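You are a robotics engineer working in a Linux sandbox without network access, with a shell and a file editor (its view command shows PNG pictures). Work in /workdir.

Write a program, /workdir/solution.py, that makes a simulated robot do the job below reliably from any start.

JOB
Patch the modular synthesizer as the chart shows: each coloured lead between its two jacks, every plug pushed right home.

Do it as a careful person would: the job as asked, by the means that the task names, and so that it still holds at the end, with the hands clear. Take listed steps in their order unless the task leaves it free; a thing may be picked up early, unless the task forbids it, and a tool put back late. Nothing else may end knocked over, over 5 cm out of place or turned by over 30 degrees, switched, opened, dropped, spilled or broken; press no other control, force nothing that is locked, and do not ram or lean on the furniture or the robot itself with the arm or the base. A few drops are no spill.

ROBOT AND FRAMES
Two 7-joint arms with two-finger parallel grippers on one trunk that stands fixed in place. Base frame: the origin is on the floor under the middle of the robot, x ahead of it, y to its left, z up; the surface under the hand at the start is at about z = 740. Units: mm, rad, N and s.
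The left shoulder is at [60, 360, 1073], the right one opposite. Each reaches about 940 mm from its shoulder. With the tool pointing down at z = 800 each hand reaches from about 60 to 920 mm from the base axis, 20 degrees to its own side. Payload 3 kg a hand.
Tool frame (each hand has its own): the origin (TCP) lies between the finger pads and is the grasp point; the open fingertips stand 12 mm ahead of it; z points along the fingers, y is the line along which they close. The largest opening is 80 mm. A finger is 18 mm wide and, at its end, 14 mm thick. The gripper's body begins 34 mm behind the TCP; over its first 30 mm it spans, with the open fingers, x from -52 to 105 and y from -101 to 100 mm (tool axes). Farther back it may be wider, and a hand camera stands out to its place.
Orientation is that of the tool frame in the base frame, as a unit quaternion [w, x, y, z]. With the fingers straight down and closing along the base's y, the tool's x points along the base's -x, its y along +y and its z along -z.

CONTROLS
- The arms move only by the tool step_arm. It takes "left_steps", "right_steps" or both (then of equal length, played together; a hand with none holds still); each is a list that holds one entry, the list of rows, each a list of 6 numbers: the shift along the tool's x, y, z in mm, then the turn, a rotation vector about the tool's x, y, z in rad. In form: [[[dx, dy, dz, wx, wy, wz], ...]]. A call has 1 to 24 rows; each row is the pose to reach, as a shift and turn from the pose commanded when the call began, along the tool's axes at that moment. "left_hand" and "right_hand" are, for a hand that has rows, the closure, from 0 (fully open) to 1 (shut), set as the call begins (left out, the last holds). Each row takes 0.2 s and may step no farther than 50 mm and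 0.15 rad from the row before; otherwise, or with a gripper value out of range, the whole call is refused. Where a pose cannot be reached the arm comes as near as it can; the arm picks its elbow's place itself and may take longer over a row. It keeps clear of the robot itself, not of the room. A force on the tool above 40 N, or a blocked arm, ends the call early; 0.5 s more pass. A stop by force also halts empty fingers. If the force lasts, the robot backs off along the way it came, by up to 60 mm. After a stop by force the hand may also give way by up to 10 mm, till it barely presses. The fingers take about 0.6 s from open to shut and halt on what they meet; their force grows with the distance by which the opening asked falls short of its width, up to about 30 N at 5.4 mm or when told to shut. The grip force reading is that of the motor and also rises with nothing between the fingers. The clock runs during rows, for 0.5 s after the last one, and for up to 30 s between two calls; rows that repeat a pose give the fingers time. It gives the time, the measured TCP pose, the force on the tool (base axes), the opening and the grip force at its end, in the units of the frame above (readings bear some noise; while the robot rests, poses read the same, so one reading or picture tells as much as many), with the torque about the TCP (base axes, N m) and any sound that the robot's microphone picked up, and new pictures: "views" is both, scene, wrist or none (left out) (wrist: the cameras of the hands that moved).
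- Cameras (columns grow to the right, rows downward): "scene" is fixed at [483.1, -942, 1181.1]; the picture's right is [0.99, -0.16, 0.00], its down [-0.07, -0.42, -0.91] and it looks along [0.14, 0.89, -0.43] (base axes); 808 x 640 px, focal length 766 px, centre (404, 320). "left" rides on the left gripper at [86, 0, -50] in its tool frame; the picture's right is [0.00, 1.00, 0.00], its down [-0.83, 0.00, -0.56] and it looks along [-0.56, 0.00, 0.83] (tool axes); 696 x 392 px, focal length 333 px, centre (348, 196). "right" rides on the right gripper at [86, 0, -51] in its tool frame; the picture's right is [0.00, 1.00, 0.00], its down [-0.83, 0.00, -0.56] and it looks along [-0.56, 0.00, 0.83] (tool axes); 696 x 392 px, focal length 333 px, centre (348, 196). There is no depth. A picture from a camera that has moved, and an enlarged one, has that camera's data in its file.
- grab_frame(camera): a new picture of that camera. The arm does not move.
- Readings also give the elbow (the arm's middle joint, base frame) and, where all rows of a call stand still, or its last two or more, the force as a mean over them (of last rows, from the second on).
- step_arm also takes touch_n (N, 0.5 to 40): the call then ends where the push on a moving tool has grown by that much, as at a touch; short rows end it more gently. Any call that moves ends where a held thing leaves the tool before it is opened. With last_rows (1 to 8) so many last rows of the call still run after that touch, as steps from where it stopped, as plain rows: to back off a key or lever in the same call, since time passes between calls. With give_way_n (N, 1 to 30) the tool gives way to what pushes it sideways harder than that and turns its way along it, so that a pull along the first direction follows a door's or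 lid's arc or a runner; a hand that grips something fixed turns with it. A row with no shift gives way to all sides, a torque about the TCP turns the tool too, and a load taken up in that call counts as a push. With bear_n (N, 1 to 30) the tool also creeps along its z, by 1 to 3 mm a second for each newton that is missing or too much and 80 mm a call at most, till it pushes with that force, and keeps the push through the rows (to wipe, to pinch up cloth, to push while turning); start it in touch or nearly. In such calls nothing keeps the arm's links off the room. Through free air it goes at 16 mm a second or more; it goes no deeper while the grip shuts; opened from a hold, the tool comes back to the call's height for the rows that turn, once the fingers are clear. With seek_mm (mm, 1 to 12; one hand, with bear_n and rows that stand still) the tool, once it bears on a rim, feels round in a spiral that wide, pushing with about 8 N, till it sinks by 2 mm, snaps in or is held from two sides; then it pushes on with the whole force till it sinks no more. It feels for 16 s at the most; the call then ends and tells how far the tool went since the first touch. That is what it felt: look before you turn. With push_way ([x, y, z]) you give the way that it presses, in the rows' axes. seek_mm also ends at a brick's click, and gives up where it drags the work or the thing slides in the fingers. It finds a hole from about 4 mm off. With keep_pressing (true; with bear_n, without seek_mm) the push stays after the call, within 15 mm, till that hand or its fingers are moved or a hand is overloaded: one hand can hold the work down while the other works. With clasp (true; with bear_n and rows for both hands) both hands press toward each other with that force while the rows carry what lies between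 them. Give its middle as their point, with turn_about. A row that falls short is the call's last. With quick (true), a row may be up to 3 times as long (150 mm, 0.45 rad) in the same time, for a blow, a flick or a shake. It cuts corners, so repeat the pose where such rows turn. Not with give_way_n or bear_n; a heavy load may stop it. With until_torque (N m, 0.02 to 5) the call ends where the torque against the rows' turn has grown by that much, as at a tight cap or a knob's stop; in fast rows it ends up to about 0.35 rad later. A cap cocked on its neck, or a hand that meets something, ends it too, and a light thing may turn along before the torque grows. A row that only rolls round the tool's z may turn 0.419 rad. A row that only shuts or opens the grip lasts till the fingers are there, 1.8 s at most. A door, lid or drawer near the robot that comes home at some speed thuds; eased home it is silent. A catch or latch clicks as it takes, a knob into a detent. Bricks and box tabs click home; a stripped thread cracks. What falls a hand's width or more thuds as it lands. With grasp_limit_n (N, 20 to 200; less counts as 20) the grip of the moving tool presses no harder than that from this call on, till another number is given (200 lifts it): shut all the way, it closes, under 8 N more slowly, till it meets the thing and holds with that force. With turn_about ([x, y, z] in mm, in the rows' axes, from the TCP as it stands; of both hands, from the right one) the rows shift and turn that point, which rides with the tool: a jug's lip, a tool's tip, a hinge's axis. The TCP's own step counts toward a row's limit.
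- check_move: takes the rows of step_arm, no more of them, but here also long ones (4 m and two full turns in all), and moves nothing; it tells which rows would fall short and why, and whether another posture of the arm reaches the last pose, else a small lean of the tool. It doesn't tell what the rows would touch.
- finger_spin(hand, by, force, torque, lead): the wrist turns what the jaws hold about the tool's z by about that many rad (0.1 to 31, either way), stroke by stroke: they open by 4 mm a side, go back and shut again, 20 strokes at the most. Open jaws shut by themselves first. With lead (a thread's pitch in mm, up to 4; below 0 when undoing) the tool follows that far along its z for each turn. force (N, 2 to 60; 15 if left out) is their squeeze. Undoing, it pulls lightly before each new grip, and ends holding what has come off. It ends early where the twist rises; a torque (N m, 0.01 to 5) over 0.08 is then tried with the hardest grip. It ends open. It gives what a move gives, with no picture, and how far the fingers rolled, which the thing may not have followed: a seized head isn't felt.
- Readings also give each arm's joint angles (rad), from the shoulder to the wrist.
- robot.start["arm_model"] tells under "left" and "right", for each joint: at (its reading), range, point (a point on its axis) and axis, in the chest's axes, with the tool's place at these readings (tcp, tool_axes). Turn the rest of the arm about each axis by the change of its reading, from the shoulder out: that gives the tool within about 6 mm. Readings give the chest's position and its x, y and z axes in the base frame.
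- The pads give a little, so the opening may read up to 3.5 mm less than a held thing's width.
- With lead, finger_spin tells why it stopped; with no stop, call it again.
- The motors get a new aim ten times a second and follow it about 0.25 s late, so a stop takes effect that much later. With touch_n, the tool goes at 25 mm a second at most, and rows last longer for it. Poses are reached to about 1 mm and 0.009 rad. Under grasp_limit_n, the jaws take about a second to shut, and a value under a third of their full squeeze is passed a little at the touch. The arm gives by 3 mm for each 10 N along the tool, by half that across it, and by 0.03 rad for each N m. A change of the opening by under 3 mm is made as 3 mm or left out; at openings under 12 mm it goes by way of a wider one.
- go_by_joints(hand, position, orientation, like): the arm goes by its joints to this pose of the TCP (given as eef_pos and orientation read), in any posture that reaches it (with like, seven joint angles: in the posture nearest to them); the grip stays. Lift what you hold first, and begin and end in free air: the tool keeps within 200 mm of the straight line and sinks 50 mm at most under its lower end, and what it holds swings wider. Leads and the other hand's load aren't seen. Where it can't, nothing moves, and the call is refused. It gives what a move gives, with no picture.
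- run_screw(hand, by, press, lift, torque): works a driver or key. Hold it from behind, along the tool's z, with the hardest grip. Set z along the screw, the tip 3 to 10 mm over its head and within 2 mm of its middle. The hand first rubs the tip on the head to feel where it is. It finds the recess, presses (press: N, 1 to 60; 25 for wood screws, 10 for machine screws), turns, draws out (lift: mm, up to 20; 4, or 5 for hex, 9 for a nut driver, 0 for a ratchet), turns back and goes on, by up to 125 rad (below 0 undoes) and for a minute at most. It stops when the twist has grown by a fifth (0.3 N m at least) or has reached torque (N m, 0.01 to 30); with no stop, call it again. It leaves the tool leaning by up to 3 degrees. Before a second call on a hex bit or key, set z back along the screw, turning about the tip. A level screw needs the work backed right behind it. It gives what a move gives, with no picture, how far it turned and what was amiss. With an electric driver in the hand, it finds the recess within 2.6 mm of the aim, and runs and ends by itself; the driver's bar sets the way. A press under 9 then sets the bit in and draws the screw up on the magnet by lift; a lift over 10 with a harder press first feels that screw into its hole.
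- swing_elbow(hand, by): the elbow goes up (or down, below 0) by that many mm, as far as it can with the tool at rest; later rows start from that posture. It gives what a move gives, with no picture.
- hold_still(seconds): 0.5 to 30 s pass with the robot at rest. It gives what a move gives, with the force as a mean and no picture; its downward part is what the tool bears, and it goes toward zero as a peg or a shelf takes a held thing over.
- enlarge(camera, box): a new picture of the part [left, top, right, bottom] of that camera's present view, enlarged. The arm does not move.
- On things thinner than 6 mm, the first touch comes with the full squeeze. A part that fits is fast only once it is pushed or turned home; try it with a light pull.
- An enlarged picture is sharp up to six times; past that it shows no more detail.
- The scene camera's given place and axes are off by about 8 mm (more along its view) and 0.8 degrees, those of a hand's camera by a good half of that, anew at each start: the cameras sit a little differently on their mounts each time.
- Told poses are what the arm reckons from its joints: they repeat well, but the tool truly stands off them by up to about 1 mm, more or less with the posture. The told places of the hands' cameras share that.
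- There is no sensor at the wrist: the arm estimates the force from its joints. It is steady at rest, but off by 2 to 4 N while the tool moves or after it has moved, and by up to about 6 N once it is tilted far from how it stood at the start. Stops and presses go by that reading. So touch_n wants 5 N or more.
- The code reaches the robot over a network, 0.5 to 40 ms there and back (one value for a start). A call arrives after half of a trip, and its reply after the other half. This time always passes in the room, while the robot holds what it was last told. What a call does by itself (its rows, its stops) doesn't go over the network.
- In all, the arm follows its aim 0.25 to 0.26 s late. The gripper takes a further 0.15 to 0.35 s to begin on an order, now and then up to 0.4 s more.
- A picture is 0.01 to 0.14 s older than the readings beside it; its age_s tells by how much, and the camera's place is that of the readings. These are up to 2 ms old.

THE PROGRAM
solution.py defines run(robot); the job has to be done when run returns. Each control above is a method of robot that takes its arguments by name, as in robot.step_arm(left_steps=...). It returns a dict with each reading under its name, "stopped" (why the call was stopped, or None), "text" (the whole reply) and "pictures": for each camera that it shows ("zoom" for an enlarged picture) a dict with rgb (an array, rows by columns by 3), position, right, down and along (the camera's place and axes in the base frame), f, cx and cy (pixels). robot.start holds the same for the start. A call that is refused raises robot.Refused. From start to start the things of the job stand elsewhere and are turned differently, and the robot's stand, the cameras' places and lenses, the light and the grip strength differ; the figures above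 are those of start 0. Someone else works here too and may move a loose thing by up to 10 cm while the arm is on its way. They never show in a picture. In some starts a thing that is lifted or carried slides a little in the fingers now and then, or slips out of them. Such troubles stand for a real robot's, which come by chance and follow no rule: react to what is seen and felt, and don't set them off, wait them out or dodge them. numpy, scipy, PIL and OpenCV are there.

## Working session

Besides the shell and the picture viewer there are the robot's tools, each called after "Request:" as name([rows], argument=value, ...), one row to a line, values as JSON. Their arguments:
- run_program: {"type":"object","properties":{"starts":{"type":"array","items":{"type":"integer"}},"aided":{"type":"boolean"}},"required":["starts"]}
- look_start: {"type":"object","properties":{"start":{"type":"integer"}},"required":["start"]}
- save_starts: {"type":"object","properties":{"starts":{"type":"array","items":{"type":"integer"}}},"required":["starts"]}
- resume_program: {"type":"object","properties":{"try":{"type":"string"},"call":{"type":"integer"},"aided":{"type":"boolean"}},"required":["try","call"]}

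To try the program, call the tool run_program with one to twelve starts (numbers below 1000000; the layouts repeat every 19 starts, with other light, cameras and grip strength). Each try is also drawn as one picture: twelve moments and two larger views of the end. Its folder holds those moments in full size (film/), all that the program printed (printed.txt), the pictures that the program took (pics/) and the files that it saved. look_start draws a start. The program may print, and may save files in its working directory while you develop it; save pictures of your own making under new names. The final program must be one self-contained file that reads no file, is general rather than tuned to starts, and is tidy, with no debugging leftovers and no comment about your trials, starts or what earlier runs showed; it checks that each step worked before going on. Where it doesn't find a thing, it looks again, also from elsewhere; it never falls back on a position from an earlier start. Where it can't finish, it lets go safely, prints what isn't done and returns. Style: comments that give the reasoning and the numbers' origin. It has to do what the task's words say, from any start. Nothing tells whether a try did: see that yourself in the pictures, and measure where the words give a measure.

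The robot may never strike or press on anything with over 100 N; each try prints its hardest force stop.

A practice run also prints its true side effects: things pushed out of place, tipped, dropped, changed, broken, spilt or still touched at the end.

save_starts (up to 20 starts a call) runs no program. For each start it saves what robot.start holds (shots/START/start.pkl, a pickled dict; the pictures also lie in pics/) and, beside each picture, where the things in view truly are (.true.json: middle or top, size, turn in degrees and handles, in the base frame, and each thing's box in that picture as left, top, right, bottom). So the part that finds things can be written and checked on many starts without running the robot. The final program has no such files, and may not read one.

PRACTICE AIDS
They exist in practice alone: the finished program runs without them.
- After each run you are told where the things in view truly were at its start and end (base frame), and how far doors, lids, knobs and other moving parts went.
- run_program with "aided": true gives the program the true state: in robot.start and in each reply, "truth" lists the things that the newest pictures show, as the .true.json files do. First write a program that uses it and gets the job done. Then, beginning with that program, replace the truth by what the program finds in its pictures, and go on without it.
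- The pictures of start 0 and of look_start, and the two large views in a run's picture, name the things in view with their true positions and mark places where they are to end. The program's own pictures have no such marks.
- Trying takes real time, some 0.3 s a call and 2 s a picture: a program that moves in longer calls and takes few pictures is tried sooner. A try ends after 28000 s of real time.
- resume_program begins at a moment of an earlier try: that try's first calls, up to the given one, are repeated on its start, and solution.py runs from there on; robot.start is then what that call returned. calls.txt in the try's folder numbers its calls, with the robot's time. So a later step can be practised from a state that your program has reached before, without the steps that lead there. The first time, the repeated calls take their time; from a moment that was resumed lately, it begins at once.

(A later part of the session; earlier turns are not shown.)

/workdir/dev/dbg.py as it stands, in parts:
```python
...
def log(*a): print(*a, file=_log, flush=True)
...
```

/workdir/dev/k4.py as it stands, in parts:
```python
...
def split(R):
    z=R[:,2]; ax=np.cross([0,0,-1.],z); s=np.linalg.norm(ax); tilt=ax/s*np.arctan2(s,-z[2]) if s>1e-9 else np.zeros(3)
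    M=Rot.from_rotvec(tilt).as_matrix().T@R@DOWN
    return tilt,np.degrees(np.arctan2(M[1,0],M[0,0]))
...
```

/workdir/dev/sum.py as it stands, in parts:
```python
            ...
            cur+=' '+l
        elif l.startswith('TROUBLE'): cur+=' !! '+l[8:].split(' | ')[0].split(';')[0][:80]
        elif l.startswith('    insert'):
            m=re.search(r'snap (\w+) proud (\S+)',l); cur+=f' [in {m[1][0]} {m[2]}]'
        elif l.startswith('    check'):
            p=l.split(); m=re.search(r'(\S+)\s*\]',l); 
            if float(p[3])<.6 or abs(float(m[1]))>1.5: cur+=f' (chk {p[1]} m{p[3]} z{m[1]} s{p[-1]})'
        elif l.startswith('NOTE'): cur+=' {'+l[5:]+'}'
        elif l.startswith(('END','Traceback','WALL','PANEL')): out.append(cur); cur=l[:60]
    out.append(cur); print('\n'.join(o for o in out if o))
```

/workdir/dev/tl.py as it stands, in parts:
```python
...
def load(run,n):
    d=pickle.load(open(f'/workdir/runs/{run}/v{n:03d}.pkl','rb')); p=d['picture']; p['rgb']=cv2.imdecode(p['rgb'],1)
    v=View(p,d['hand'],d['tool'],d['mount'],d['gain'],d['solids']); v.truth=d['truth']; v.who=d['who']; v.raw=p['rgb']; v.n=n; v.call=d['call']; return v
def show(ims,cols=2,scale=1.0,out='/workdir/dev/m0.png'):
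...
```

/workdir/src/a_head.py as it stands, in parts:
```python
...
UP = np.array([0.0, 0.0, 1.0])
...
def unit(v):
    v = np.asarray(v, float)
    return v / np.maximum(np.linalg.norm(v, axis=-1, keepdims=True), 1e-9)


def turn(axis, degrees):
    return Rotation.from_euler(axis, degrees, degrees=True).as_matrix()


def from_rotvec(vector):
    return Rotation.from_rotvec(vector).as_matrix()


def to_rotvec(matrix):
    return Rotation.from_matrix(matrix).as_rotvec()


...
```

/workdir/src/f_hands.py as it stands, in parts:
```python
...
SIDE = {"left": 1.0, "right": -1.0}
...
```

```bash
cd /workdir; python3 - <<'E'
s=open('dev/sum.py').read()
s=s.replace("""elif l.startswith('TROUBLE'): cur+=' !! '+l[8:].split(' | ')[0].split(';')[0][:80]""",
"""elif l.startswith('TROUBLE'):
            t=l[8:].split(' | ')[0].split(';')[0]
            t=re.sub(r'stopped( in row \\d+)? \\((\\w)\\w+ hand\\): ',r'\\2:',t).replace('the arm was blocked','blk').replace(' (forearm on something outside)','-fore').replace('the force on the tool passed its limit at ','F').replace('in recovery ','rec ').replace('the ','')[:60]
            if not (t.startswith('rec') and 'rec' in cur): cur+=' !! '+t""")
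s=s.replace("""elif l.startswith('NOTE'): cur+=' {'+l[5:]+'}'""","""elif l.startswith('NOTE'): cur+=' {'+l[5:]+'}' if l!='NOTE pressed True' else ' ok'""")
s=s.replace("""print('\\n'.join(o for o in out if o))""","""print('\\n'.join(o for o in out if o and not re.match(r'r\\d+ c\\d+ !! .:blk',o)))""")
open('dev/sum.py','w').write(s)
E
python3 dev/sum.py 016_start3 016_start5 016_start12 | cut -c1-170
```

```text
#### 016_start3
PANEL [608.  -11.3 792.7] 2.012217011027549 {'left': (array(
r1 c25 green a- j1 R 466 -242 746 -161 0 plug PIN [in F 5.28] ok
r2 c92 green a1 j6 L 389 134 746 176 0 plug  !! l:blk-fore
r3 c116 green a1 j6 L 399 138 746 135 0 plug  !! l:blk-fore
r4 c139 green a1 j6 L 403 138 746 127 0 plug  !! l:blk-fore
r5 c163 green a1 j6 L 400 138 746 131 0 plug  !! l:blk-fore
r6 c186 green a1 j6 L 402 140 746 -150 0 plug  [in F 4.77] ok
r7 c234 blue a- j15 L 565 377 746 -178 0 plug  !! l:blk-fore
r8 c256 blue a- j15 L 412 178 746 119 0 plug  !! l:blk-fore !! rec l:blk-fore
r12 c296 red a- j5 R 497 -457 746 -160 0 plug  [in F 6.95] ok
r13 c353 red a5 j10 R 403 97 746 155 0 plug  [in T 1.05] ok
r14 c397 purple a- j11 L 517 204 746 171 0 plug PIN [in F 4.1] ok
r15 c463 purple a11 j8 R 399 -150 746 -154 0 plug  [in F 6.38] ok
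r16 c513 blue a- j- L 471 8 746 -110 -20 plug  !! blue lead is not where it was
r17 c527 yellow a- j3 L 430 237 746 158 0 plug  !! l:blk-fore
r18 c551 blue a- j12 R 465 -22 746 140 0 plug  !! blue lead is not where it was
r19 c565 yellow a- j3 L 409 217 746 -176 0 plug  !! l:blk-fore
r20 c589 orange a- j7 R 622 -363 746 179 0 plug  [in F 5.92] ok
r21 c639 orange a7 j13 R 423 -41 746 -153 0 plug  [in T 0.4] ok
r22 c684 yellow a- j3 L 410 214 746 -171 0 plug  [in F 4.28] ok
r23 c735 yellow a3 j2 L 476 144 746 176 0 plug  !! l:blk-fore
r24 c759 yellow a3 j2 L 449 106 746 151 0 plug  !! l:blk-fore
r25 c782 yellow a3 j2 L 440 105 746 125 0 plug  !! l:blk-fore
r26 c805 yellow a3 j2 L 437 106 746 131 0 plug  !! l:blk-fore !! rec l:blk
r34 c883 yellow a3 j2 L 478 56 746 149 0 plug  !! l:blk-fore !! rec l:blk-fore
r40 c950 yellow a3 j2 L 499 39 746 162 0 plug  !! fingers closed to 0.0 mm, which is not yellow lead
r41 c974 yellow a3 j2 L 521 37 746 172 15 plug  !! l:blk-fore
r42 c1008 yellow a3 j2 L 444 106 746 131 0 plug  !! l:blk-fore !! rec l:blk-fore
r47 c1061 yellow a3 j2 L 479 56 746 149 0 plug  !! l:blk-fore
r48 c1084 blue a- j- R 523 -92 742 114 55 cord PIN !! r:F42 N (readings are from after stop) !! rec r:F41 N (readings are from after stop) (chk 5 m0.0 z0. s0.0) (chk 7 m0
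r49 c1166 green a- j- L 560 211 742 94 0 cord PIN !! green lead is not where it was
r50 c1186 red a- j10 L 274 72 746 -60 0 plug PIN !! l:F61 N (readings are from after stop)
r51 c1206 blue a- j15 L 258 51 746 130 0 plug PIN !! l:F61 N (readings are from after stop)
r52 c1225 blue a- j- R 381 -62 742 -172 0 cord PIN !! blue lead is not where it was
r53 c1245 blue a- j- L 407 220 742 -13 0 cord PIN !! blue lead is not where it was
r54 c1266 red a- j10 L 317 106 746 -128 0 plug PIN !! l:F48 N (readings are from after stop)
r55 c1285 green a- j- L 536 212 742 31 30 cord PIN !! green lead is not where it was
r56 c1305 blue a- j- R 366 -60 742 148 30 cord PIN !! blue lead is not where it was
r57 c1325 green a- j- L 491 54 794 112 0 cord PIN !! green lead is not where it was
r58 c1345 red a- j5 R 251 115 746 116 30 plug PIN !! r:F52 N (readings are from after stop)
r59 c1364 red a- j- L 264 83 746 -59 0 plug PIN !! l:F52 N (readings are from after stop)
WALL 590.0
END seated [] real 7413 s
#### 016_start5
PANEL [655.9 -55.9 792.5] 1.3287816442241174 {'left': (array
r1 c25 purple a- j11 L 745 284 746 169 0 plug  [in F 5.0] ok
r2 c78 purple a11 j8 R 449 -112 746 165 0 plug  [in F 4.33] ok
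r3 c125 green a- j1 R 539 -282 746 172 0 plug  [in F 3.91] ok
r4 c176 green a1 j6 R 456 60 746 169 0 plug  [in F 4.83] {pressed False} {home ['heard: snap']}
r5 c242 blue a- j15 L 760 386 746 150 0 plug  !! l:blk
r6 c269 blue a- j12 R 459 -82 746 -150 0 plug PIN [in F 5.78] ok
r7 c337 blue a12 j15 L 453 -111 746 178 0 plug  !! l:blk-fore !! rec l:blk
r11 c401 blue a12 j15 L 469 -186 746 129 0 plug  !! l:blk-fore !! rec l:blk-fore
r17 c479 blue a12 j15 L 517 -199 746 114 0 plug  !! l:blk-fore !! rec l:blk
r23 c557 blue a12 j- -  [in F 3.06] ok (chk 6 m0.8 z2.9 s1.0) {home ['heard: snap']}
r24 c618 blue a12 j- -  [in F 3.39] ok
r25 c661 blue a12 j- -  [in F 3.19] ok
r26 c705 blue a12 j- -  [in F 1.96] {pressed False} {home ['heard: pop']}
r27 c763 blue a12 j- -  [in F 3.35] ok
r28 c798 blue a12 j- -  [in F 4.0] ok
r29 c842 blue a12 j- -  [in F 3.99] {pressed False} {home ['heard: pop']}
r30 c900 red a- j5 R 595 -399 746 159 0 plug  [in F 4.63] ok
r31 c952 red a5 j10 R 439 -3 746 -163 0 plug  [in F 5.86] {pressed False} {home ['heard: snap']}
r32 c1004 orange a- j7 R 731 -408 746 165 0 plug  [in F 4.42] ok
r33 c1055 orange a7 j13 L 471 -80 746 -150 0 plug  !! l:blk-fore
r34 c1079 orange a7 j13 L 485 -42 745 138 0 plug  !! l:blk-fore
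r35 c1102 orange a7 j13 L 486 -39 745 129 0 plug  !! l:blk-fore
r36 c1125 orange a7 j13 L 487 -38 745 128 0 plug  !! l:blk-fore
r37 c1148 orange a7 j13 L 487 -38 746 132 0 plug  !! l:blk
r38 c1171 orange a7 j13 L 486 -38 745 130 0 plug  !! l:blk-fore
r39 c1194 orange a7 j13 L 488 -38 746 131 0 plug  !! l:blk-fore !! rec l:blk-fore
r47 c1270 orange a7 j13 L 508 -115 746 149 0 plug  !! l:blk-fore
r48 c1294 orange a7 j13 L 490 -39 746 124 0 plug  !! l:blk-fore
r49 c1317 orange a7 j13 L 487 -38 746 129 0 plug  !! l:blk-fore
r50 c1340 orange a7 j13 L 488 -37 745 129 0 plug  !! l:blk-fore
r51 c1363 yellow a- j3 L 522 224 746 -152 0 plug  !! l:blk-fore
r52 c1386 yellow a- j3 L 431 223 746 172 0 plug  !! l:blk-fore
r53 c1409 yellow a- j3 L 428 217 746 -176 0 plug  !! l:blk-fore
r54 c1432 yellow a- j2 R 432 16 745 -136 0 plug  [in F 5.99] ok
WALL 542.0
END seated [1, 2, 5, 6, 7, 8, 10, 11, 12] real 6173 s
#### 016_start12
PANEL [673.7 -63.1 793.3] 0.3311556196253922 {'left': (array
r1 c25 green a- j1 R 564 -220 746 175 0 plug PIN [in F 5.71] ok
r2 c92 green a1 j6 R 498 27 746 159 0 plug  [in F 4.14] ok
r3 c139 purple a- j11 L 531 121 746 153 0 plug PIN !! l:blk-fore !! rec l:blk
r7 c202 blue a- j15 L 535 256 746 -152 0 plug  !! fingers closed to 14.7 mm, which is not blue lead
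r8 c230 blue a- j15 L 544 244 746 -172 0 plug  !! fingers closed to 2.1 mm, which is not blue lead
r9 c257 blue a- j15 L 563 261 746 -149 0 plug  [in T -0.11] ok
r10 c303 blue a15 j12 R 462 -220 746 147 0 plug  !! left hand can't reach blue jack
r11 c337 blue a15 j12 R 479 -231 746 -109 0 plug  !! left hand can't reach blue jack
r12 c370 blue a15 j12 R 588 -127 746 -157 -15 plug  !! fingers closed to 2.4 mm, which is not blue lead
r13 c394 blue a15 j- -  [in T -0.67] ok (chk 15 m0.96 z-2.1 s1.0)
r14 c433 blue a15 j12 R 540 -212 746 -89 0 plug  !! left hand can't reach blue jack
r15 c467 blue a15 j12 R 501 -256 746 -45 0 plug  !! left hand can't reach blue jack
r16 c506 blue a15 j12 R 475 -276 746 -83 0 plug  !! left hand can't reach blue jack
r17 c539 blue a15 j12 R 512 -290 746 -58 0 plug  !! fingers closed to 0.0 mm, which is not blue lead
r18 c563 blue a15 j12 R 504 -271 746 -48 0 plug  !! fingers closed to 0.0 mm, which is not blue lead
r19 c591 purple a- j8 R 586 -17 746 139 30 plug PIN [in F 3.81] {pressed False} {home ['heard: snap']}
r20 c673 purple a8 j11 R 515 -90 746 -124 0 plug  [in F 2.99] ok
r21 c721 red a- j5 R 546 -421 746 172 0 plug  [in F 5.73] ok
r22 c771 red a5 j10 L 454 18 746 161 0 plug  !! l:blk
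r23 c795 red a5 j10 L 467 26 746 157 0 plug  !! l:blk-fore !! rec l:blk-fore
r29 c857 red a5 j10 L 453 8 746 131 0 plug  !! l:blk-fore !! rec l:blk
r39 c951 red a5 j10 L 426 11 746 121 0 plug  !! l:blk-fore
r40 c974 red a5 j10 L 452 32 746 122 0 plug  !! l:blk-fore !! rec l:blk-fore
r49 c1060 red a5 j- L 541 97 746 83 40 plug  !! red lead is not where it was
r50 c1077 red a5 j- L 541 97 746 81 -40 plug  !! red lead is not where it was
r51 c1091 red a5 j- -  [in F 6.66] ok (chk 15 m1.0 z-1.8 s1.0)
r52 c1135 red a5 j10 L 476 7 746 -126 0 plug  !! l:blk-fore !! rec l:blk-fore
r58 c1197 red a5 j- L 574 125 746 -134 -40 plug 
WALL 540.0
END seated [1, 5, 6, 8, 11, 15] real 4213 s
```

```bash
cd /workdir; cat > dev/t7.py <<'E'
import re,glob,sys,collections,numpy as np
st=collections.defaultdict(list)
for f in glob.glob('runs/%s_*/log.txt'%sys.argv[1]):
    bad=False
    for l in open(f):
        if l.startswith('== round'): pass
        m=re.match(r'    c(\d+) t=\S+ (\w+) L .* ey=(-?\d+)',l)
        if not m: continue
        who,ey=m[2],int(m[3])
        if who=='unwind' and ey<380: bad=False
        if 'blocked' in l: bad=True
        if not bad: st[who].append((ey,f.split('/')[1],m[1]))
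for k,v in st.items():
    v.sort(reverse=True); print(k,len(v),v[:4])
E
python3 dev/t7.py 016; python3 - <<'E'
import pickle,numpy as np
st=pickle.load(open('/workdir/shots/0/start.pkl','rb'))
m=st['arm_model']['left']
for k in m: print(k,np.round(m[k],3).tolist())
E
```

```text
look_from 284 [(374, '016_start0', '26'), (373, '016_start3', '26'), (367, '016_start2', '26'), (364, '016_start2', '452')]
unwind 210 [(450, '016_start2', '896'), (394, '016_start5', '352'), (382, '016_start0', '98'), (382, '016_start0', '59')]
hold_case 30 [(329, '016_start12', '605'), (328, '016_start12', '606'), (310, '016_start3', '1097'), (306, '016_start2', '78')]
press 446 [(358, '016_start2', '446'), (358, '016_start2', '445'), (358, '016_start2', '444'), (358, '016_start2', '443')]
relax 52 [(358, '016_start2', '447'), (355, '016_start2', '487'), (346, '016_start2', '527'), (337, '016_start2', '567')]
rise 96 [(363, '016_start2', '450'), (362, '016_start2', '449'), (360, '016_start2', '490'), (359, '016_start2', '489')]
hand_over 298 [(449, '016_start2', '905'), (435, '016_start3', '439'), (398, '016_start3', '709'), (394, '016_start5', '361')]
trail 75 [(378, '016_start0', '148'), (374, '016_start0', '849'), (373, '016_start3', '71'), (367, '016_start0', '850')]
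insert 198 [(366, '016_start2', '432'), (363, '016_start2', '434'), (361, '016_start2', '436'), (359, '016_start2', '472')]
pick 146 [(386, '016_start3', '1376'), (386, '016_start2', '753'), (377, '016_start3', '246'), (375, '016_start5', '33')]
aim 159 [(380, '016_start2', '749'), (376, '016_start3', '242'), (376, '016_start2', '747'), (375, '016_start5', '34')]
straddle 140 [(386, '016_start2', '752'), (384, '016_start2', '751'), (377, '016_start3', '245'), (377, '016_start3', '244')]
put_down 180 [(371, '016_start5', '1385'), (369, '016_start5', '1408'), (368, '016_start5', '1431'), (360, '016_start0', '456')]
lift 36 [(380, '016_start3', '423'), (370, '016_start5', '258'), (365, '016_start5', '41'), (362, '016_start3', '697')]
draw_out 10 [(386, '016_start0', '90'), (332, '016_start12', '164'), (330, '016_start2', '51'), (329, '016_start0', '50')]
withdraw 62 [(416, '016_start3', '1383'), (401, '016_start3', '1205'), (376, '016_start3', '1265'), (369, '016_start2', '328')]
reach_over 15 [(355, '016_start2', '424'), (355, '016_start2', '423'), (351, '016_start2', '422'), (349, '016_start2', '463')]
unplug 15 [(353, '016_start2', '427'), (350, '016_start2', '426'), (350, '016_start2', '425'), (346, '016_start2', '467')]
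drag_out 2 [(319, '016_start2', '1335'), (315, '016_start2', '1251')]
press_home 9 [(222, '016_start12', '658'), (222, '016_start12', '657'), (220, '016_start12', '670'), (209, '016_start5', '239')]
at [0.142, 0.118, 0.105, 1.984, -0.014, 1.04, 0.253]
range [[-2.862, 2.862], [-1.728, 1.728], [-2.862, 2.862], [0.105, 3.037], [-2.862, 2.862], [-0.576, 3.124], [-3.648, 2.077]]
point [[60.0, 360.0, 0.0], [60.0, 360.0, 0.0], [96.8, 354.7, 313.8], [176.2, 334.6, 304.2], [537.5, 242.2, 181.0], [537.5, 242.2, 181.0], [622.7, 220.1, 74.0]]
axis [[0.0, 0.0, -1.0], [0.142, 0.99, 0.0], [-0.116, 0.017, -0.993], [0.244, 0.97, -0.012], [-0.835, 0.216, 0.506], [0.25, 0.968, -0.001], [0.0, 0.0, 1.0]]Traceback (most recent call last):
  File "<stdin>", line 4, in <module>
    return _wrapfunc(a, 'round', decimals=decimals, out=out)
    return _wrapit(obj, method, *args, **kwds)
    result = getattr(arr, method)(*args, **kwds)
numpy._core._exceptions._UFuncOutputCastingError: Cannot cast ufunc 'multiply' output from dtype('float64') to dtype('bool') with casting rule 'same_kind'
```

```bash
cd /workdir; cat > dev/t8.py <<'E'
import pickle,numpy as np,time
from scipy.optimize import least_squares
from scipy.spatial.transform import Rotation
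exec(open('src/a_head.py').read())
np.set_printoptions(precision=2, suppress=True, linewidth=160)
st=pickle.load(open('/workdir/shots/0/start.pkl','rb'))
print(list(st['arm_model']['left']))
class Chain:
    def __init__(self, start, hand):
        model = start["arm_model"][hand]
        self.zero, self.range = np.array(model["at"]), np.array(model["range"])
        self.points = np.add(model["point"] + [model["tcp"]], start["chest position"])
        self.hinges, self.axes = unit(model["axis"]), np.transpose(model["tool_axes"])
    def forward(self, angles):
        turns = from_rotvec(self.hinges * (angles - self.zero)[:, None])
        points, total = [self.points[0]], np.eye(3)
        for own, link in zip(turns, np.diff(self.points, axis=0)):
            total = total @ own
            points.append(points[-1] + total @ link)
        return np.array(points), total @ self.axes
    def posture(self, place, axes, ey):
        def misses(q):
            P, A = self.forward(q)
            return [*(P[-1] - place), *300 * to_rotvec(A @ axes.T), 0.1 * (P[3,1] - ey), *(q - self.zero)]
        r=least_squares(misses, self.zero, bounds=(self.range[:,0]+.1, self.range[:,1]-.1))
        return r.x, np.linalg.norm(r.fun[:6])
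def offer(point,giver,tilt=40):
    outward = SIDE[giver] * unit(np.cross(UP, point))
    sine, cosine = np.sin(np.radians(tilt)), np.cos(np.radians(tilt))
    way, normal = outward * sine - UP * cosine, outward * cosine + UP * sine
    o = np.stack([way, np.cross(way, normal), -normal], 1)
    take = np.stack([normal, np.cross(way, normal), way], 1) @ turn("y", 10)
    return o,take
if __name__=='__main__':
  for hand in ('left','right'):
    C=Chain(st,hand); s=SIDE[hand]
    for point in [(470,0,1085),(540,0,1085),(480,100,932),(480,-60,932),(480,-200,932),(620,100,932),(620,-200,932),(560,-260,932)]:
        point=np.array(point,float)*[1,s,1]; o,t=offer(point,hand)
        for ey in (250,330,400):
            t0=time.time(); q,e=C.posture(point,o,s*ey); P,_=C.forward(q)
            print(hand,point,ey,q,round(e,1),P[3].round(),P[4].round(),round(time.time()-t0,2))
    if hand=='left': print()
E
python3 dev/t8.py | head -26; grep -B1 -A0 " unwind R" runs/016_start0/log.txt | grep "unwind R" | grep "op=10" | cut -c1-140 | head -12
```

```text
['at', 'range', 'point', 'axis', 'slides', 'tcp', 'tool_axes']
    c135 t=228.3 unwind R p=[ 476.8   -5.4 1089. ] F=[ 1.2  2.4 -3.7] op=10.1 q=[-1.1  1.1  1.7  2.4 -0.8  0.5 -0.5] ey=-566 {'hand': 'right
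    c251 t=454.8 unwind R p=[ 476.3   -4.8 1088.8] F=[ 0.8  0.  -2.3] op=10.1 q=[ 0.5 -0.2  0.   2.4  1.2  0.8 -1.8] ey=-341   
    c301 t=543.8 unwind R p=[ 494.4 -105.1  936.2] F=[ 0.7  0.7 -2.8] op=10.4 q=[-1.2  0.9  1.4  2.6 -0.4  0.  -1. ] ey=-559 {'hand': 'right
    c344 t=614.9 unwind R p=[ 476.6   -5.2 1089.5] F=[ 1.9  0.8 -2.7] op=10.4 q=[-1.1  1.2  1.7  2.4 -0.8  0.5 -0.5] ey=-567 {'hand': 'right
    c393 t=705.1 unwind R p=[492.2 -67.  936.1] F=[ 1.5  3.4 -4.3] op=10.4 q=[-1.   0.9  1.3  2.6 -0.6  0.1 -0.8] ey=-549 {'hand': 'right'} 
    c472 t=838.1 unwind R p=[ 464.1   -5.5 1089.8] F=[ 2.5  1.3 -4.2] op=10.4 q=[-1.1  1.2  1.7  2.4 -0.8  0.5 -0.4] ey=-571 {'hand': 'right
    c537 t=957.2 unwind R p=[476.5  24.8 935.9] F=[ 1.5  1.3 -3.5] op=10.4 q=[-0.8  1.1  1.3  2.4 -0.9  0.2 -0.6] ey=-514 {'hand': 'right'} 
    c583 t=1035.1 unwind R p=[ 464.3   -5.4 1089.2] F=[ 3.5  1.8 -2.8] op=10.4 q=[-1.1  1.2  1.7  2.4 -0.8  0.5 -0.4] ey=-571 {'hand': 'righ
    c630 t=1120.0 unwind R p=[481.1 -42.9 935.8] F=[ 0.9  0.7 -3.1] op=10.4 q=[-1.   1.1  1.3  2.5 -1.   0.2 -0.5] ey=-559 {'hand': 'right'}
    c641 t=1137.2 unwind R p=[490.    3.4 901.6] F=[ 1.3  0.8 -2.6] op=10.4 q=[ 0.6  0.3  0.1  2.2 -0.   0.7  0.7] ey=-256 {'hand': 'right'}
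    c681 t=1205.4 unwind R p=[481.3 -42.8 936.3] F=[ 0.6  1.1 -1.8] op=10.4 q=[-0.9  0.8  1.5  2.6  0.4  0.  -1.6] ey=-495   
    c836 t=1481.6 unwind R p=[ 464.3   -5.4 1088.5] F=[ 1.5  0.7 -1.5] op=10.1 q=[-1.1  1.2  1.7  2.4 -0.8  0.5 -0.4] ey=-571 {'hand': 'righTraceback (most recent call last):
  File "/workdir/dev/t8.py", line 36, in <module>
    C=Chain(st,hand); s=SIDE[hand]
                        ^^^^
NameError: name 'SIDE' is not defined
```

```bash
cd /workdir; sed -i "s|^np.set_printoptions|SIDE={'left':1.,'right':-1.}\nnp.set_printoptions|" dev/t8.py; python3 dev/t8.py | head -51
```

```text
['at', 'range', 'point', 'axis', 'slides', 'tcp', 'tool_axes']
left [ 470.    0. 1085.] 250 [-0.63 -0.38  1.11  2.35  1.43  1.07 -1.91] 0.0 [  37.  251. 1380.] [ 387.  140. 1240.] 0.04
left [ 470.    0. 1085.] 330 [ 0.3  -0.16  0.27  2.36  1.22  0.8  -1.84] 0.0 [  80.  331. 1398.] [ 385.  144. 1236.] 0.03
left [ 470.    0. 1085.] 400 [ 1.57 -0.28 -0.92  2.39  0.96  0.58 -1.7 ] 0.0 [ 125.  399. 1391.] [ 383.  151. 1227.] 0.03
left [ 540.    0. 1085.] 250 [ 1.94  0.26 -1.54  2.15  1.34  1.05 -1.9 ] 0.1 [ 106.  251. 1377.] [ 457.  140. 1240.] 0.04
left [ 540.    0. 1085.] 330 [-0.02  0.02  0.53  2.17  1.12  0.83 -1.82] 0.0 [ 138.  320. 1388.] [ 455.  145. 1235.] 0.03
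left [ 540.    0. 1085.] 400 [-1.    0.33  1.59  2.21  0.76  0.6  -1.62] 0.0 [ 185.  401. 1372.] [ 452.  155. 1222.] 0.04
left [480. 100. 932.] 250 [ 1.93  0.26 -1.52  2.55  1.72  0.89 -2.32] 0.1 [ 107.  250. 1377.] [ 392.  204. 1111.] 0.04
left [480. 100. 932.] 330 [ 0.07  0.02  0.37  2.54  1.62  0.65 -2.34] 0.0 [ 141.  324. 1387.] [ 394.  204. 1112.] 0.03
left [480. 100. 932.] 400 [-1.05  0.29  1.52  2.54  1.48  0.41 -2.33] 0.0 [ 178.  400. 1375.] [ 393.  204. 1112.] 0.04
left [480. -60. 932.] 250 [ 0.79  0.27 -0.13  2.21  1.46  0.75 -2.22] 0.0 [ 182.  252. 1356.] [ 426.   72. 1106.] 0.04
left [480. -60. 932.] 330 [-0.2   0.42  0.93  2.23  1.17  0.46 -2.12] 0.0 [ 243.  330. 1342.] [ 421.   77. 1100.] 0.03
left [480. -60. 932.] 400 [-0.51  0.71  1.25  2.3   0.62  0.22 -1.77] 0.0 [ 295.  402. 1296.] [ 413.   97. 1078.] 0.05
left [ 480. -200.  932.] 250 [ 0.26  0.64  0.64  1.82  0.83  0.62 -1.89] 0.0 [ 282.  251. 1287.] [ 457.  -38. 1086.] 0.02
left [ 480. -200.  932.] 330 [-0.16  1.01  1.13  1.88 -0.04  0.44 -1.35] 0.0 [ 354.  330. 1212.] [ 466.   -9. 1050.] 0.05
left [ 480. -200.  932.] 400 [-0.32  1.6   1.47  1.8  -1.07  0.75 -0.75] 0.2 [ 385.  381. 1055.] [ 501.    8. 1016.] 0.09
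left [620. 100. 932.] 250 [ 0.85  0.4  -0.6   2.1   1.5   0.95 -2.21] 0.0 [ 217.  252. 1338.] [ 530.  212. 1105.] 0.04
left [620. 100. 932.] 330 [ 0.03  0.34  0.29  2.12  1.28  0.7  -2.16] 0.0 [ 240.  330. 1344.] [ 527.  214. 1102.] 0.02
left [620. 100. 932.] 400 [-0.52  0.49  0.89  2.15  1.    0.49 -2.03] 0.0 [ 261.  400. 1327.] [ 521.  219. 1095.] 0.04
left [ 620. -200.  932.] 250 [ 0.2   0.95  0.67  1.35  0.46  0.75 -1.63] 0.0 [ 339.  251. 1203.] [ 584.  -25. 1069.] 0.02
left [ 620. -200.  932.] 330 [-0.13  1.48  1.38  1.34 -0.7   0.82 -1.06] 0.1 [ 384.  322. 1085.] [ 604.    1. 1032.] 0.07
left [ 620. -200.  932.] 400 [-0.15  1.6   1.5   1.33 -0.89  0.89 -0.98] 1.0 [ 384.  326. 1058.] [ 608.    4. 1028.] 0.06
left [ 560. -260.  932.] 250 [ 0.14  1.14  0.97  1.33  0.02  0.73 -1.42] 0.0 [ 354.  250. 1164.] [ 551.  -72. 1055.] 0.04
left [ 560. -260.  932.] 330 [-0.02  1.59  1.49  1.28 -0.85  0.9  -1.02] 0.7 [ 377.  283. 1061.] [ 571.  -57. 1030.] 0.09
left [ 560. -260.  932.] 400 [-0.02  1.61  1.51  1.29 -0.88  0.91 -1.01] 1.6 [ 377.  285. 1056.] [ 571.  -56. 1029.] 0.07

right [ 470.   -0. 1085.] 250 [-0.64 -0.38  1.11  2.35  1.43  1.07 -1.91] 0.0 [  37. -251. 1380.] [ 387. -140. 1240.] 0.04
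right [ 470.   -0. 1085.] 330 [ 0.3  -0.16  0.27  2.36  1.22  0.8  -1.84] 0.0 [  80. -331. 1398.] [ 385. -144. 1236.] 0.02
right [ 470.   -0. 1085.] 400 [ 1.56 -0.28 -0.92  2.39  0.96  0.58 -1.7 ] 0.0 [ 125. -399. 1391.] [ 383. -151. 1227.] 0.04
right [ 540.   -0. 1085.] 250 [ 1.94  0.26 -1.54  2.15  1.34  1.05 -1.9 ] 0.0 [ 106. -251. 1377.] [ 457. -140. 1240.] 0.05
right [ 540.   -0. 1085.] 330 [ 0.01  0.02  0.49  2.17  1.12  0.83 -1.82] 0.0 [ 138. -320. 1387.] [ 455. -145. 1235.] 0.03
right [ 540.   -0. 1085.] 400 [-1.    0.33  1.59  2.21  0.76  0.6  -1.63] 0.0 [ 185. -401. 1372.] [ 452. -156. 1222.] 0.05
right [ 480. -100.  932.] 250 [ 1.93  0.26 -1.52  2.55  1.72  0.89 -2.32] 0.1 [ 107. -251. 1377.] [ 392. -205. 1111.] 0.04
right [ 480. -100.  932.] 330 [ 0.1   0.02  0.34  2.54  1.62  0.65 -2.34] 0.0 [ 141. -324. 1387.] [ 394. -204. 1112.] 0.03
right [ 480. -100.  932.] 400 [-1.05  0.29  1.52  2.54  1.48  0.41 -2.33] 0.0 [ 178. -400. 1375.] [ 393. -204. 1112.] 0.05
right [480.  60. 932.] 250 [ 0.79  0.27 -0.13  2.21  1.46  0.75 -2.22] 0.0 [ 182. -252. 1356.] [ 426.  -72. 1106.] 0.04
right [480.  60. 932.] 330 [-0.2   0.42  0.93  2.23  1.17  0.46 -2.12] 0.0 [ 242. -330. 1342.] [ 421.  -78. 1100.] 0.03
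right [480.  60. 932.] 400 [-0.51  0.71  1.25  2.3   0.62  0.22 -1.77] 0.0 [ 294. -402. 1297.] [ 413.  -97. 1078.] 0.03
right [480. 200. 932.] 250 [ 0.26  0.64  0.64  1.82  0.84  0.62 -1.89] 0.0 [ 281. -251. 1287.] [ 457.   38. 1086.] 0.02
right [480. 200. 932.] 330 [-0.15  1.    1.12  1.88 -0.03  0.44 -1.35] 0.0 [ 354. -330. 1213.] [ 466.    9. 1050.] 0.05
right [480. 200. 932.] 400 [-0.32  1.59  1.47  1.8  -1.06  0.74 -0.75] 0.2 [ 386. -381. 1057.] [ 501.   -8. 1016.] 0.08
right [ 620. -100.  932.] 250 [ 0.85  0.4  -0.6   2.1   1.5   0.95 -2.21] 0.0 [ 217. -252. 1338.] [ 530. -212. 1105.] 0.03
right [ 620. -100.  932.] 330 [ 0.03  0.34  0.29  2.12  1.28  0.7  -2.16] 0.0 [ 240. -330. 1344.] [ 527. -214. 1102.] 0.02
right [ 620. -100.  932.] 400 [-0.51  0.49  0.89  2.15  1.01  0.49 -2.04] 0.0 [ 261. -400. 1327.] [ 521. -219. 1095.] 0.03
right [620. 200. 932.] 250 [ 0.2   0.95  0.67  1.35  0.46  0.75 -1.63] 0.0 [ 339. -251. 1203.] [ 584.   25. 1069.] 0.02
right [620. 200. 932.] 330 [-0.13  1.48  1.37  1.34 -0.68  0.81 -1.06] 0.1 [ 384. -322. 1086.] [ 604.   -1. 1032.] 0.06
right [620. 200. 932.] 400 [-0.15  1.6   1.5   1.33 -0.89  0.89 -0.99] 1.0 [ 384. -326. 1058.] [ 608.   -4. 1028.] 0.05
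right [560. 260. 932.] 250 [ 0.14  1.13  0.97  1.33  0.02  0.74 -1.42] 0.0 [ 354. -250. 1164.] [ 552.   72. 1055.] 0.03
right [560. 260. 932.] 330 [-0.02  1.59  1.49  1.28 -0.85  0.9  -1.02] 0.7 [ 377. -283. 1061.] [ 571.   57. 1030.] 0.06
right [560. 260. 932.] 400 [-0.02  1.61  1.51  1.29 -0.88  0.91 -1.01] 1.6 [ 377. -285. 1057.] [ 571.   56. 1029.] 0.05
```

```bash
cd /workdir; cat > dev/t6.py <<'E'
import pickle,glob,sys,numpy as np
for run in sys.argv[1:]:
    last=None;o=[]
    for i,f in enumerate(sorted(glob.glob(f'/workdir/runs/{run}/state*.pkl'))):
        p,y=pickle.load(open(f,'rb'))['panel']
        if last is None or np.linalg.norm(p-last[0])>3 or abs(y-last[1])>1:
            o.append(f'r{i+1}:({p[0]:.0f},{p[1]:.0f},{y:.0f})'); last=(p,y)
    print(run,*o)
E
python3 dev/t6.py 016_start{0,2,3,5,12}; grep -E "^    c(3[7-9]|4[0-9]|5[0-6]) " runs/016_start0/log.txt | sed -E 's/q=\[[^]]*\]//' | cut -c1-150
```

```text
016_start0 r1:(606,-2,1) r12:(594,-6,4)
016_start2 r1:(681,-6,-1) r39:(593,4,-26)
016_start3 r1:(608,-11,2) r50:(480,-80,8)
016_start5 r1:(656,-56,1)
016_start12 r1:(674,-63,0) r53:(670,-63,0)
    c37 t=52.3 pick L p=[493.8 128.  752.5] F=[2.9 0.  1.5] op=10.1  ey=325 {'left_hand': 1.0}  
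    c38 t=56.0 hold_case R p=[672.8 -67.9 954.2] F=[ 1.8  0.3 -2.9] op=0.0  ey=-292 {'right_hand': 1.0}  
    c39 t=58.5 hold_case R p=[671.8 -69.2 812.4] F=[0.8 0.8 0.1] op=0.0  ey=-277   
    c40 t=60.6 hold_case R p=[673.5 -68.6 804.8] F=[ 0.6 -0.5 -0.9] op=0.0  ey=-276 {'touch_n': 6}  stopped in row 6 (right hand): the force on the to
    c41 t=61.6 press R p=[673.5 -68.6 804.7] F=[-0.2 -2.1  5.5] op=0.0  ey=-276   
    c42 t=62.5 press R p=[673.3 -68.8 804.8] F=[-0.9  0.  10.1] op=0.0  ey=-276   
    c43 t=63.5 press R p=[673.3 -68.7 804.7] F=[-2.  -0.5 13.6] op=0.0  ey=-276   
    c44 t=64.4 press R p=[673.3 -68.7 804.7] F=[-2.8 -1.1 15.6] op=0.0  ey=-276   
    c45 t=65.3 press R p=[673.3 -68.7 804.7] F=[-0.9  0.5 18.1] op=0.0  ey=-276   
    c46 t=66.3 press R p=[673.3 -68.7 804.7] F=[-1.6  0.1 19.9] op=0.0  ey=-276   
    c47 t=67.2 press R p=[673.3 -68.7 804.8] F=[-0.7  0.5 23. ] op=0.0  ey=-276   
    c48 t=68.2 press R p=[673.3 -68.7 804.8] F=[-1.5  0.1 24.8] op=0.0  ey=-276   
    c49 t=69.1 press R p=[673.3 -68.7 804.7] F=[-1.9  1.2 28. ] op=0.0  ey=-276   
    c50 t=70.5 draw_out L p=[494.4 128.4 766. ] F=[ 7.6 -1.9 -2.1] op=10.1  ey=329   
    c51 t=73.8 draw_out L p=[304.1  77.5 767.4] F=[ 2.7 -0.9  2. ] op=10.1  ey=269   stopped in row 14 (right hand): the force on the tool passed its 
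    c53 t=74.8 relax R p=[676.8 -66.9 821.4] F=[ 0.3  0.6 -1.1] op=0.0  ey=-277   
    c54 t=76.1 withdraw R p=[676.6 -66.9 821. ] F=[ 0.7  0.5 -1.5] op=20.0  ey=-277 {'right_hand': 0.75}  
    c55 t=77.7 withdraw R p=[673.  -69.1 854.6] F=[ 0.1  1.2 -3. ] op=20.0  ey=-282   
    c56 t=79.4 withdraw R p=[ 672.9  -69.  1000.6] F=[ 2.7  0.6 -4.7] op=20.0  ey=-294   
```

```bash
cd /workdir; ls runs/016_start0 | grep -E "^s0(0|1)" | head; grep -E "^    v" runs/016_start0/log.txt | sed -n 14,45p | tr '\n' ';' | sed 's/    //g'; cat dev/tl.py; grep -E "draw_out|press R" runs/016_start0/log.txt | sed -E 's/q=\[[^]]*\]//' | cut -c1-150 | grep -B1 draw_out | head -30
```

```text
s0052_trouble.jpg
s0091_trouble.jpg
s0166_insert.jpg
v013 right find_panel f=333;v014 left find_chart f=333;v015 right find_chart f=333;v016 left find_chart f=835;v017 left find_chart f=835;v018 left find_chart f=835;v019 left survey f=333;v020 right survey f=333;v021 left aim f=333;v022 left aim f=333;v023 left survey f=333;v024 right survey f=333;v025 left aim f=333;v026 left aim f=333;v027 left survey f=333;v028 right survey f=333;v029 right aim f=333;v030 right aim f=333;v031 left hand_over f=1452;v032 left hand_over f=1436;v033 left insert f=333;v034 left insert f=691;v035 left insert f=920;v036 left survey f=333;v037 right survey f=333;v038 left aim f=333;v039 left aim f=333;v040 right hand_over f=1405;v041 right hand_over f=1420;v042 right insert f=333;v043 right insert f=674;v044 right insert f=906;import pickle,glob,time,sys,os
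src=''.join(open(f).read() for f in sorted(glob.glob('/workdir/src/[a-z]_*.py')))
open('/workdir/dev/_all.py','w').write(src)
sys.path.insert(0,'/workdir/dev')
from _all import *
np.set_printoptions(precision=2, suppress=True, linewidth=170)
def old(s,n,gain=None,mount=np.zeros(6)):
    p=pickle.load(open(f'/workdir/runs/008_start{s}/p{n:03d}.pkl','rb'))
    v=View(p,p['cam'],p['pose_'+p['cam']],mount,white_balance(p['rgb']) if gain is None else gain); v.truth=p['truth']; return v
def load(run,n):
    d=pickle.load(open(f'/workdir/runs/{run}/v{n:03d}.pkl','rb')); p=d['picture']; p['rgb']=cv2.imdecode(p['rgb'],1)
    v=View(p,d['hand'],d['tool'],d['mount'],d['gain'],d['solids']); v.truth=d['truth']; v.who=d['who']; v.raw=p['rgb']; v.n=n; v.call=d['call']; return v
def show(ims,cols=2,scale=1.0,out='/workdir/dev/m0.png'):
    L=[]
    for im in ims:
        if isinstance(im,View):
            t=f'{getattr(im,"n","")} {getattr(im,"who","")} {im.hand}'; im=np.clip(getattr(im,'draw',im.rgb),0,255).astype(np.uint8).copy()
            im=cv2.resize(im,None,fx=scale,fy=scale,interpolation=cv2.INTER_AREA); cv2.putText(im,t,(4,14),0,.45,(255,255,0),1,cv2.LINE_AA)
        else: im=cv2.resize(np.clip(im,0,255).astype(np.uint8),None,fx=scale,fy=scale,interpolation=cv2.INTER_AREA)
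        L.append(im)
    h=max(i.shape[0] for i in L); w=max(i.shape[1] for i in L); M=np.zeros((h*(-(-len(L)//cols)),w*cols,3),np.uint8)
    for k,i in enumerate(L): M[k//cols*h:k//cols*h+i.shape[0],k%cols*w:k%cols*w+i.shape[1]]=i
    cv2.imwrite(out,M[...,::-1])
def mark(v,pts,col=(255,255,255),r=1):
    if not hasattr(v,'draw'): v.draw=np.clip(v.rgb,0,255).astype(np.uint8).copy()
    for u in v.project(np.array(pts).reshape(-1,3)):
        if np.abs(u).max()<5000: cv2.circle(v.draw,(int(round(u[0])),int(round(u[1]))),r,col,-1 if r<3 else 1)
def markplug(v,p):
    pts,nr=outline(v.place,p); s=v.shows(pts+nr); mark(v,pts[s]); mark(v,pts[~s],(255,0,255)); mark(v,[p.tip],(0,255,255),2)
    c49 t=69.1 press R p=[673.3 -68.7 804.7] F=[-1.9  1.2 28. ] op=0.0  ey=-276   
    c50 t=70.5 draw_out L p=[494.4 128.4 766. ] F=[ 7.6 -1.9 -2.1] op=10.1  ey=329   
    c51 t=73.8 draw_out L p=[304.1  77.5 767.4] F=[ 2.7 -0.9  2. ] op=10.1  ey=269   stopped in row 14 (right hand): the force on the tool passed its 
--
    c88 t=136.5 press R p=[ 674.2 -136.1  804.4] F=[-0.5 -1.  26.7] op=0.0  ey=-301   
    c89 t=137.9 draw_out L p=[470.8 123.2 766.6] F=[1.5 0.7 0.4] op=10.1  ey=286   
    c90 t=141.9 draw_out L p=[405.4 367.4 767.1] F=[1.8 0.1 1.2] op=10.1  ey=386   stopped in row 17 (right hand): the force on the tool passed its li
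    c128 t=209.1 draw_out R p=[ 518.1 -209.4  766.4] F=[ 1.   1.4 -1.4] op=10.1  ey=-319   
    c129 t=213.0 draw_out R p=[281.3 -99.5 767.3] F=[ 2.1  0.2 -2.6] op=10.1  ey=-244   
```

```bash
cd /workdir/dev; python3 - <<'E'
from tl import *
R='016_start0'
ims=[load(R,19),load(R,23),load(R,27)]+[cv2.imread(f'/workdir/runs/{R}/s0052_trouble.jpg')[130:522,60:756,::-1]]
show(ims,2,1.0)
E
grep -A3 "c51 " /workdir/runs/016_start0/log.txt | grep TROUBLE | cut -c1-700; grep -n "^ *51\b\|^51\b" /workdir/runs/016_start0/calls.txt | cut -c1-300
```

```text
TROUBLE stopped in row 14 (right hand): the force on the tool passed its limit at 40 N (the readings are from after the stop); the commanded pose is now the measured one | ['time_s: 73.8', "left joints allow a turn about the tool's z of: [5.236, -2.269]", 'stops so far: 1, the hardest at 40 N', 'stopped in row 14 (right hand): the force on the tool passed its limit at 40 N (the readings are from after the stop); the commanded pose is now the measured one']
51:51 73.8 s step_arm
```

View /workdir/dev/m0.png

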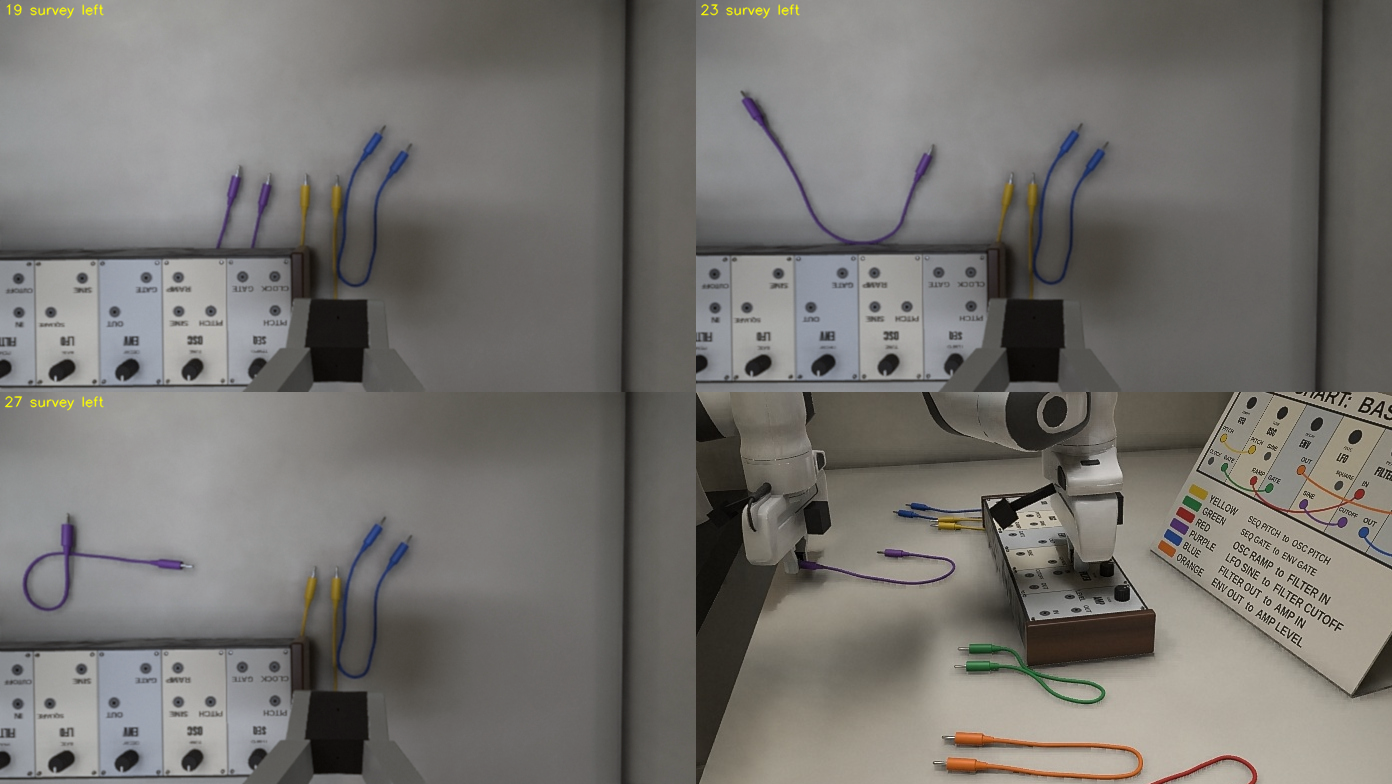

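```bash
cd /workdir; f(){ awk -v a=$2 -v b=$3 '/^    c[0-9]+ /{n=substr($1,2)+0; if(n>=a&&n<=b)print}' runs/$1/log.txt | sed -E 's/q=\[[^]]*\]//; s/t=[0-9.]+ //; s/\{.(left|right)_hand.: [0-9.]+\}//; s/stopped (in row [0-9]+ )?\((left|right) hand\): //; s/the force on the tool changed by as much as was asked.*/TOUCH/; s/ +/ /g' | cut -c1-120; }; declare -f f > dev/f.sh; f 016_start2 1046 1064; echo; f 016_start12 1205 1218;  echo; f 016_start3 1105 1125
```

```text
 c1046 straddle R p=[ 396.9 -169.1 752.4] F=[-0.5 0.3 -1.6] op=20.1 ey=-268 {'touch_n': 6} TOUCH
 c1047 pick R p=[ 396.9 -169.1 752.4] F=[-0.6 0.4 -1.7] op=10.5 ey=-268 
 c1048 hand_over R p=[ 411.8 -169.3 882.4] F=[-0.9 -0.8 -1.7] op=10.5 ey=-329 
 c1049 unwind R p=[419.3 -95.9 936.1] F=[ 0.1 1.1 -1.3] op=10.5 ey=-556 {'hand': 'right'} 
 c1050 hand_over L p=[ 342.7 23.7 1012.4] F=[-2.4 -0.5 -1.2] op=32.0 ey=325 
 c1052 hand_over L p=[ 538.2 -18.6 1011.3] F=[-2.4 -0.8 -1.5] op=32.0 ey=316 
 c1055 withdraw L p=[ 538. -18.6 1011.6] F=[-2.4 -0.8 -1.6] op=32.0 ey=316 
 c1056 withdraw L p=[ 546.9 19.4 1043. ] F=[-2.6 -0.4 -2.4] op=32.0 ey=326 
 c1057 withdraw L p=[ 546.8 19.4 1042.2] F=[-2.2 0.1 -1.8] op=32.0 ey=326 
 c1058 unwind L p=[ 430.1 421.9 1149.8] F=[-1.4 -2.1 -1.5] op=32.0 ey=338 {'hand': 'left'} 
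 c1059 withdraw R p=[419.1 -95.7 936. ] F=[-0.4 -0.3 -1.3] op=10.5 ey=-556 
 c1060 unwind R p=[414.9 -43.6 902.6] F=[-0.7 0.1 -1. ] op=10.5 ey=-292 {'hand': 'right'} 
 c1061 put_down R p=[356.5 -15.9 804.6] F=[-1.5 -0.2 -1.5] op=10.5 ey=-241 
 c1062 put_down R p=[356.2 -15. 756.3] F=[-1.5 -0.3 -1. ] op=10.5 ey=-209 {'touch_n': 6} 
 c1063 put_down R p=[356.2 -15. 756.3] F=[-1.6 -0.3 -0.9] op=30.3 ey=-209 
 c1064 put_down R p=[356.6 -15.2 961. ] F=[-1. 0.6 -2.1] op=30.3 ey=-321 

 c1206 aim L p=[575.9 126.5 788.4] F=[ 1.3 -0.5 -1.2] op=38.1 ey=334 
 c1208 straddle L p=[575.9 126.1 768.9] F=[ 0.2 2.2 -2.1] op=38.1 ey=327 
 c1209 straddle L p=[575.4 125.7 752.9] F=[-0.2 0.5 -0.9] op=38.1 ey=324 {'touch_n': 6} TOUCH
 c1210 pick L p=[575.4 125.7 752.9] F=[-0.1 0.5 -1.1] op=10.5 ey=324 
 c1211 drag_out L p=[576. 126.3 824. ] F=[ 1. 1.4 -2.2] op=10.5 ey=333 
 c1212 put_down L p=[521.2 73.5 814.8] F=[ 1.4 3.2 -0.6] op=10.5 ey=356 
 c1213 put_down L p=[468.1 20.5 806.8] F=[ 3.1 2.3 -0.7] op=10.5 ey=378 
 c1214 put_down L p=[471.6 21.8 776.6] F=[ 5.2 2.7 -1.3] op=10.5 ey=371 {'touch_n': 6} TOUCH
 c1215 put_down L p=[472.9 22.2 776.8] F=[ 4.8 3. -1. ] op=19.5 ey=371 
 c1216 put_down L p=[466.2 22.5 957.1] F=[10.5 2.3 -9.1] op=20.7 ey=404 
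 c1217 put_down L p=[465.4 22.3 957.2] F=[ 10.7 3.2 -10.2] op=20.7 ey=345 {'hand': 'left', 'by': 150} 
 c1218 unwind L p=[ 430.2 370. 1149.9] F=[1.4 3.2 1.2] op=30.3 ey=360 {'hand': 'left'} ['heard: thud'] 

 c1105 press L p=[668.8 127. 807.2] F=[-3.2 0.6 19.7] op=0.0 ey=296 
 c1106 press L p=[668.8 127. 807.1] F=[-4.8 1.5 23.6] op=0.0 ey=296 
 c1107 press L p=[668.7 127. 807.1] F=[-2.2 2. 24.8] op=0.0 ey=296 
 c1108 press L p=[668.8 127. 807. ] F=[-3.4 0.8 26.5] op=0.0 ey=296 
 c1109 draw_out R p=[524.2 -91.7 766.8] F=[-1.2 -1.6 -0.6] op=3.4 ey=-274 
 c1110 draw_out R p=[482.7 -89.4 778.7] F=[-2.8 -1.4 1.3] op=3.4 ey=-273 the force on the tool passed its limit at 42 N 
 c1112 relax L p=[672.6 125.3 821.6] F=[-1. -0.3 0.6] op=0.0 ey=297 
 c1113 withdraw L p=[672.7 125.4 821.5] F=[-1.4 -0.4 0.7] op=20.1 ey=297 
 c1114 withdraw L p=[667.6 126.5 858.9] F=[-1.3 1.1 0.2] op=20.1 ey=302 
 c1115 withdraw L p=[667. 126.6 999.7] F=[-2.3 0.6 0.2] op=20.1 ey=312 
 c1116 unwind L p=[ 430.3 420.4 1149.5] F=[-1.4 0.7 0.8] op=20.1 ey=350 {'hand': 'left'} 
 c1117 lift R p=[ 484. -90.2 1083.3] F=[ -1.7 -0.7 -32.8] op=3.4 ey=-330 ['heard: pop'] 
 c1118 unwind R p=[ 378.5 82. 1077.6] F=[ 1.4 -1.8 -35. ] op=3.4 ey=-295 {'hand': 'right'} the force on the tool passed 
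 c1119 withdraw R p=[ 378.2 81.8 1078.1] F=[-0.2 -1.4 2.4] op=20.4 ey=-295 ['heard: thud'] 
 c1120 withdraw R p=[ 379.9 80.8 1130.5] F=[-0.3 -1.3 -0.8] op=20.4 ey=-301 
 c1121 withdraw R p=[ 379.3 81.3 1107.8] F=[-0.7 -1.7 2. ] op=20.4 ey=-299 
 c1122 unwind R p=[ 429.8 -470.4 1149.4] F=[-0.8 -0.6 2.2] op=20.4 ey=-339 {'hand': 'right'} 
 c1123 look_from L p=[ 541. 280.6 1036.7] F=[-1.5 0.3 -0.1] op=0.0 ey=353 {'left_hand': 1.0, 'right_hand': 1.0} 
 c1123 look_from R p=[ 547.5 -314.8 1037.2] F=[-0.6 -2.3 1. ] op=0.0 ey=-354 {'left_hand': 1.0, 'right_hand': 1.0} 
 c1124 look_from L p=[653.9 141.1 922.8] F=[-0.7 -0.2 -0.4] op=0.0 ey=306 {'left_hand': 1.0, 'right_hand': 1.0} 
 c1124 look_from R p=[ 662.8 -159.3 921.9] F=[-1. -1.6 0.9] op=0.0 ey=-320 {'left_hand': 1.0, 'right_hand': 1.0} 
```

```bash
cd /workdir/dev; cat > t9.py <<'E'
from tl import *
import re,sys
def before(run,pat,who,n=2):
    out=[];vs=[]
    for l in open(f'/workdir/runs/{run}/log.txt'):
        m=re.match(r'    v(\d+) \w+ (\w+)',l)
        if m and m[2]==who: vs.append(int(m[1]))
        if l.startswith('TROUBLE') and pat in l: out.append(vs[-n:])
    return out
if __name__=='__main__':
    pat,who,n,cols,scale=sys.argv[1:6]; ims=[]
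    for run in sys.argv[6:]:
        for vs in before(run,pat,who,int(n)):
            print(run,vs); ims+=[load(run,v) for v in vs]
    show(ims[:24],int(cols),float(scale))
E
python3 t9.py "sit right" hand_over 2 4 0.5 016_start0 016_start2
```

```text
016_start0 [124, 125]
016_start2 [27, 28]
016_start2 [58, 59]
016_start2 [147, 148]
016_start2 [180, 181]
```

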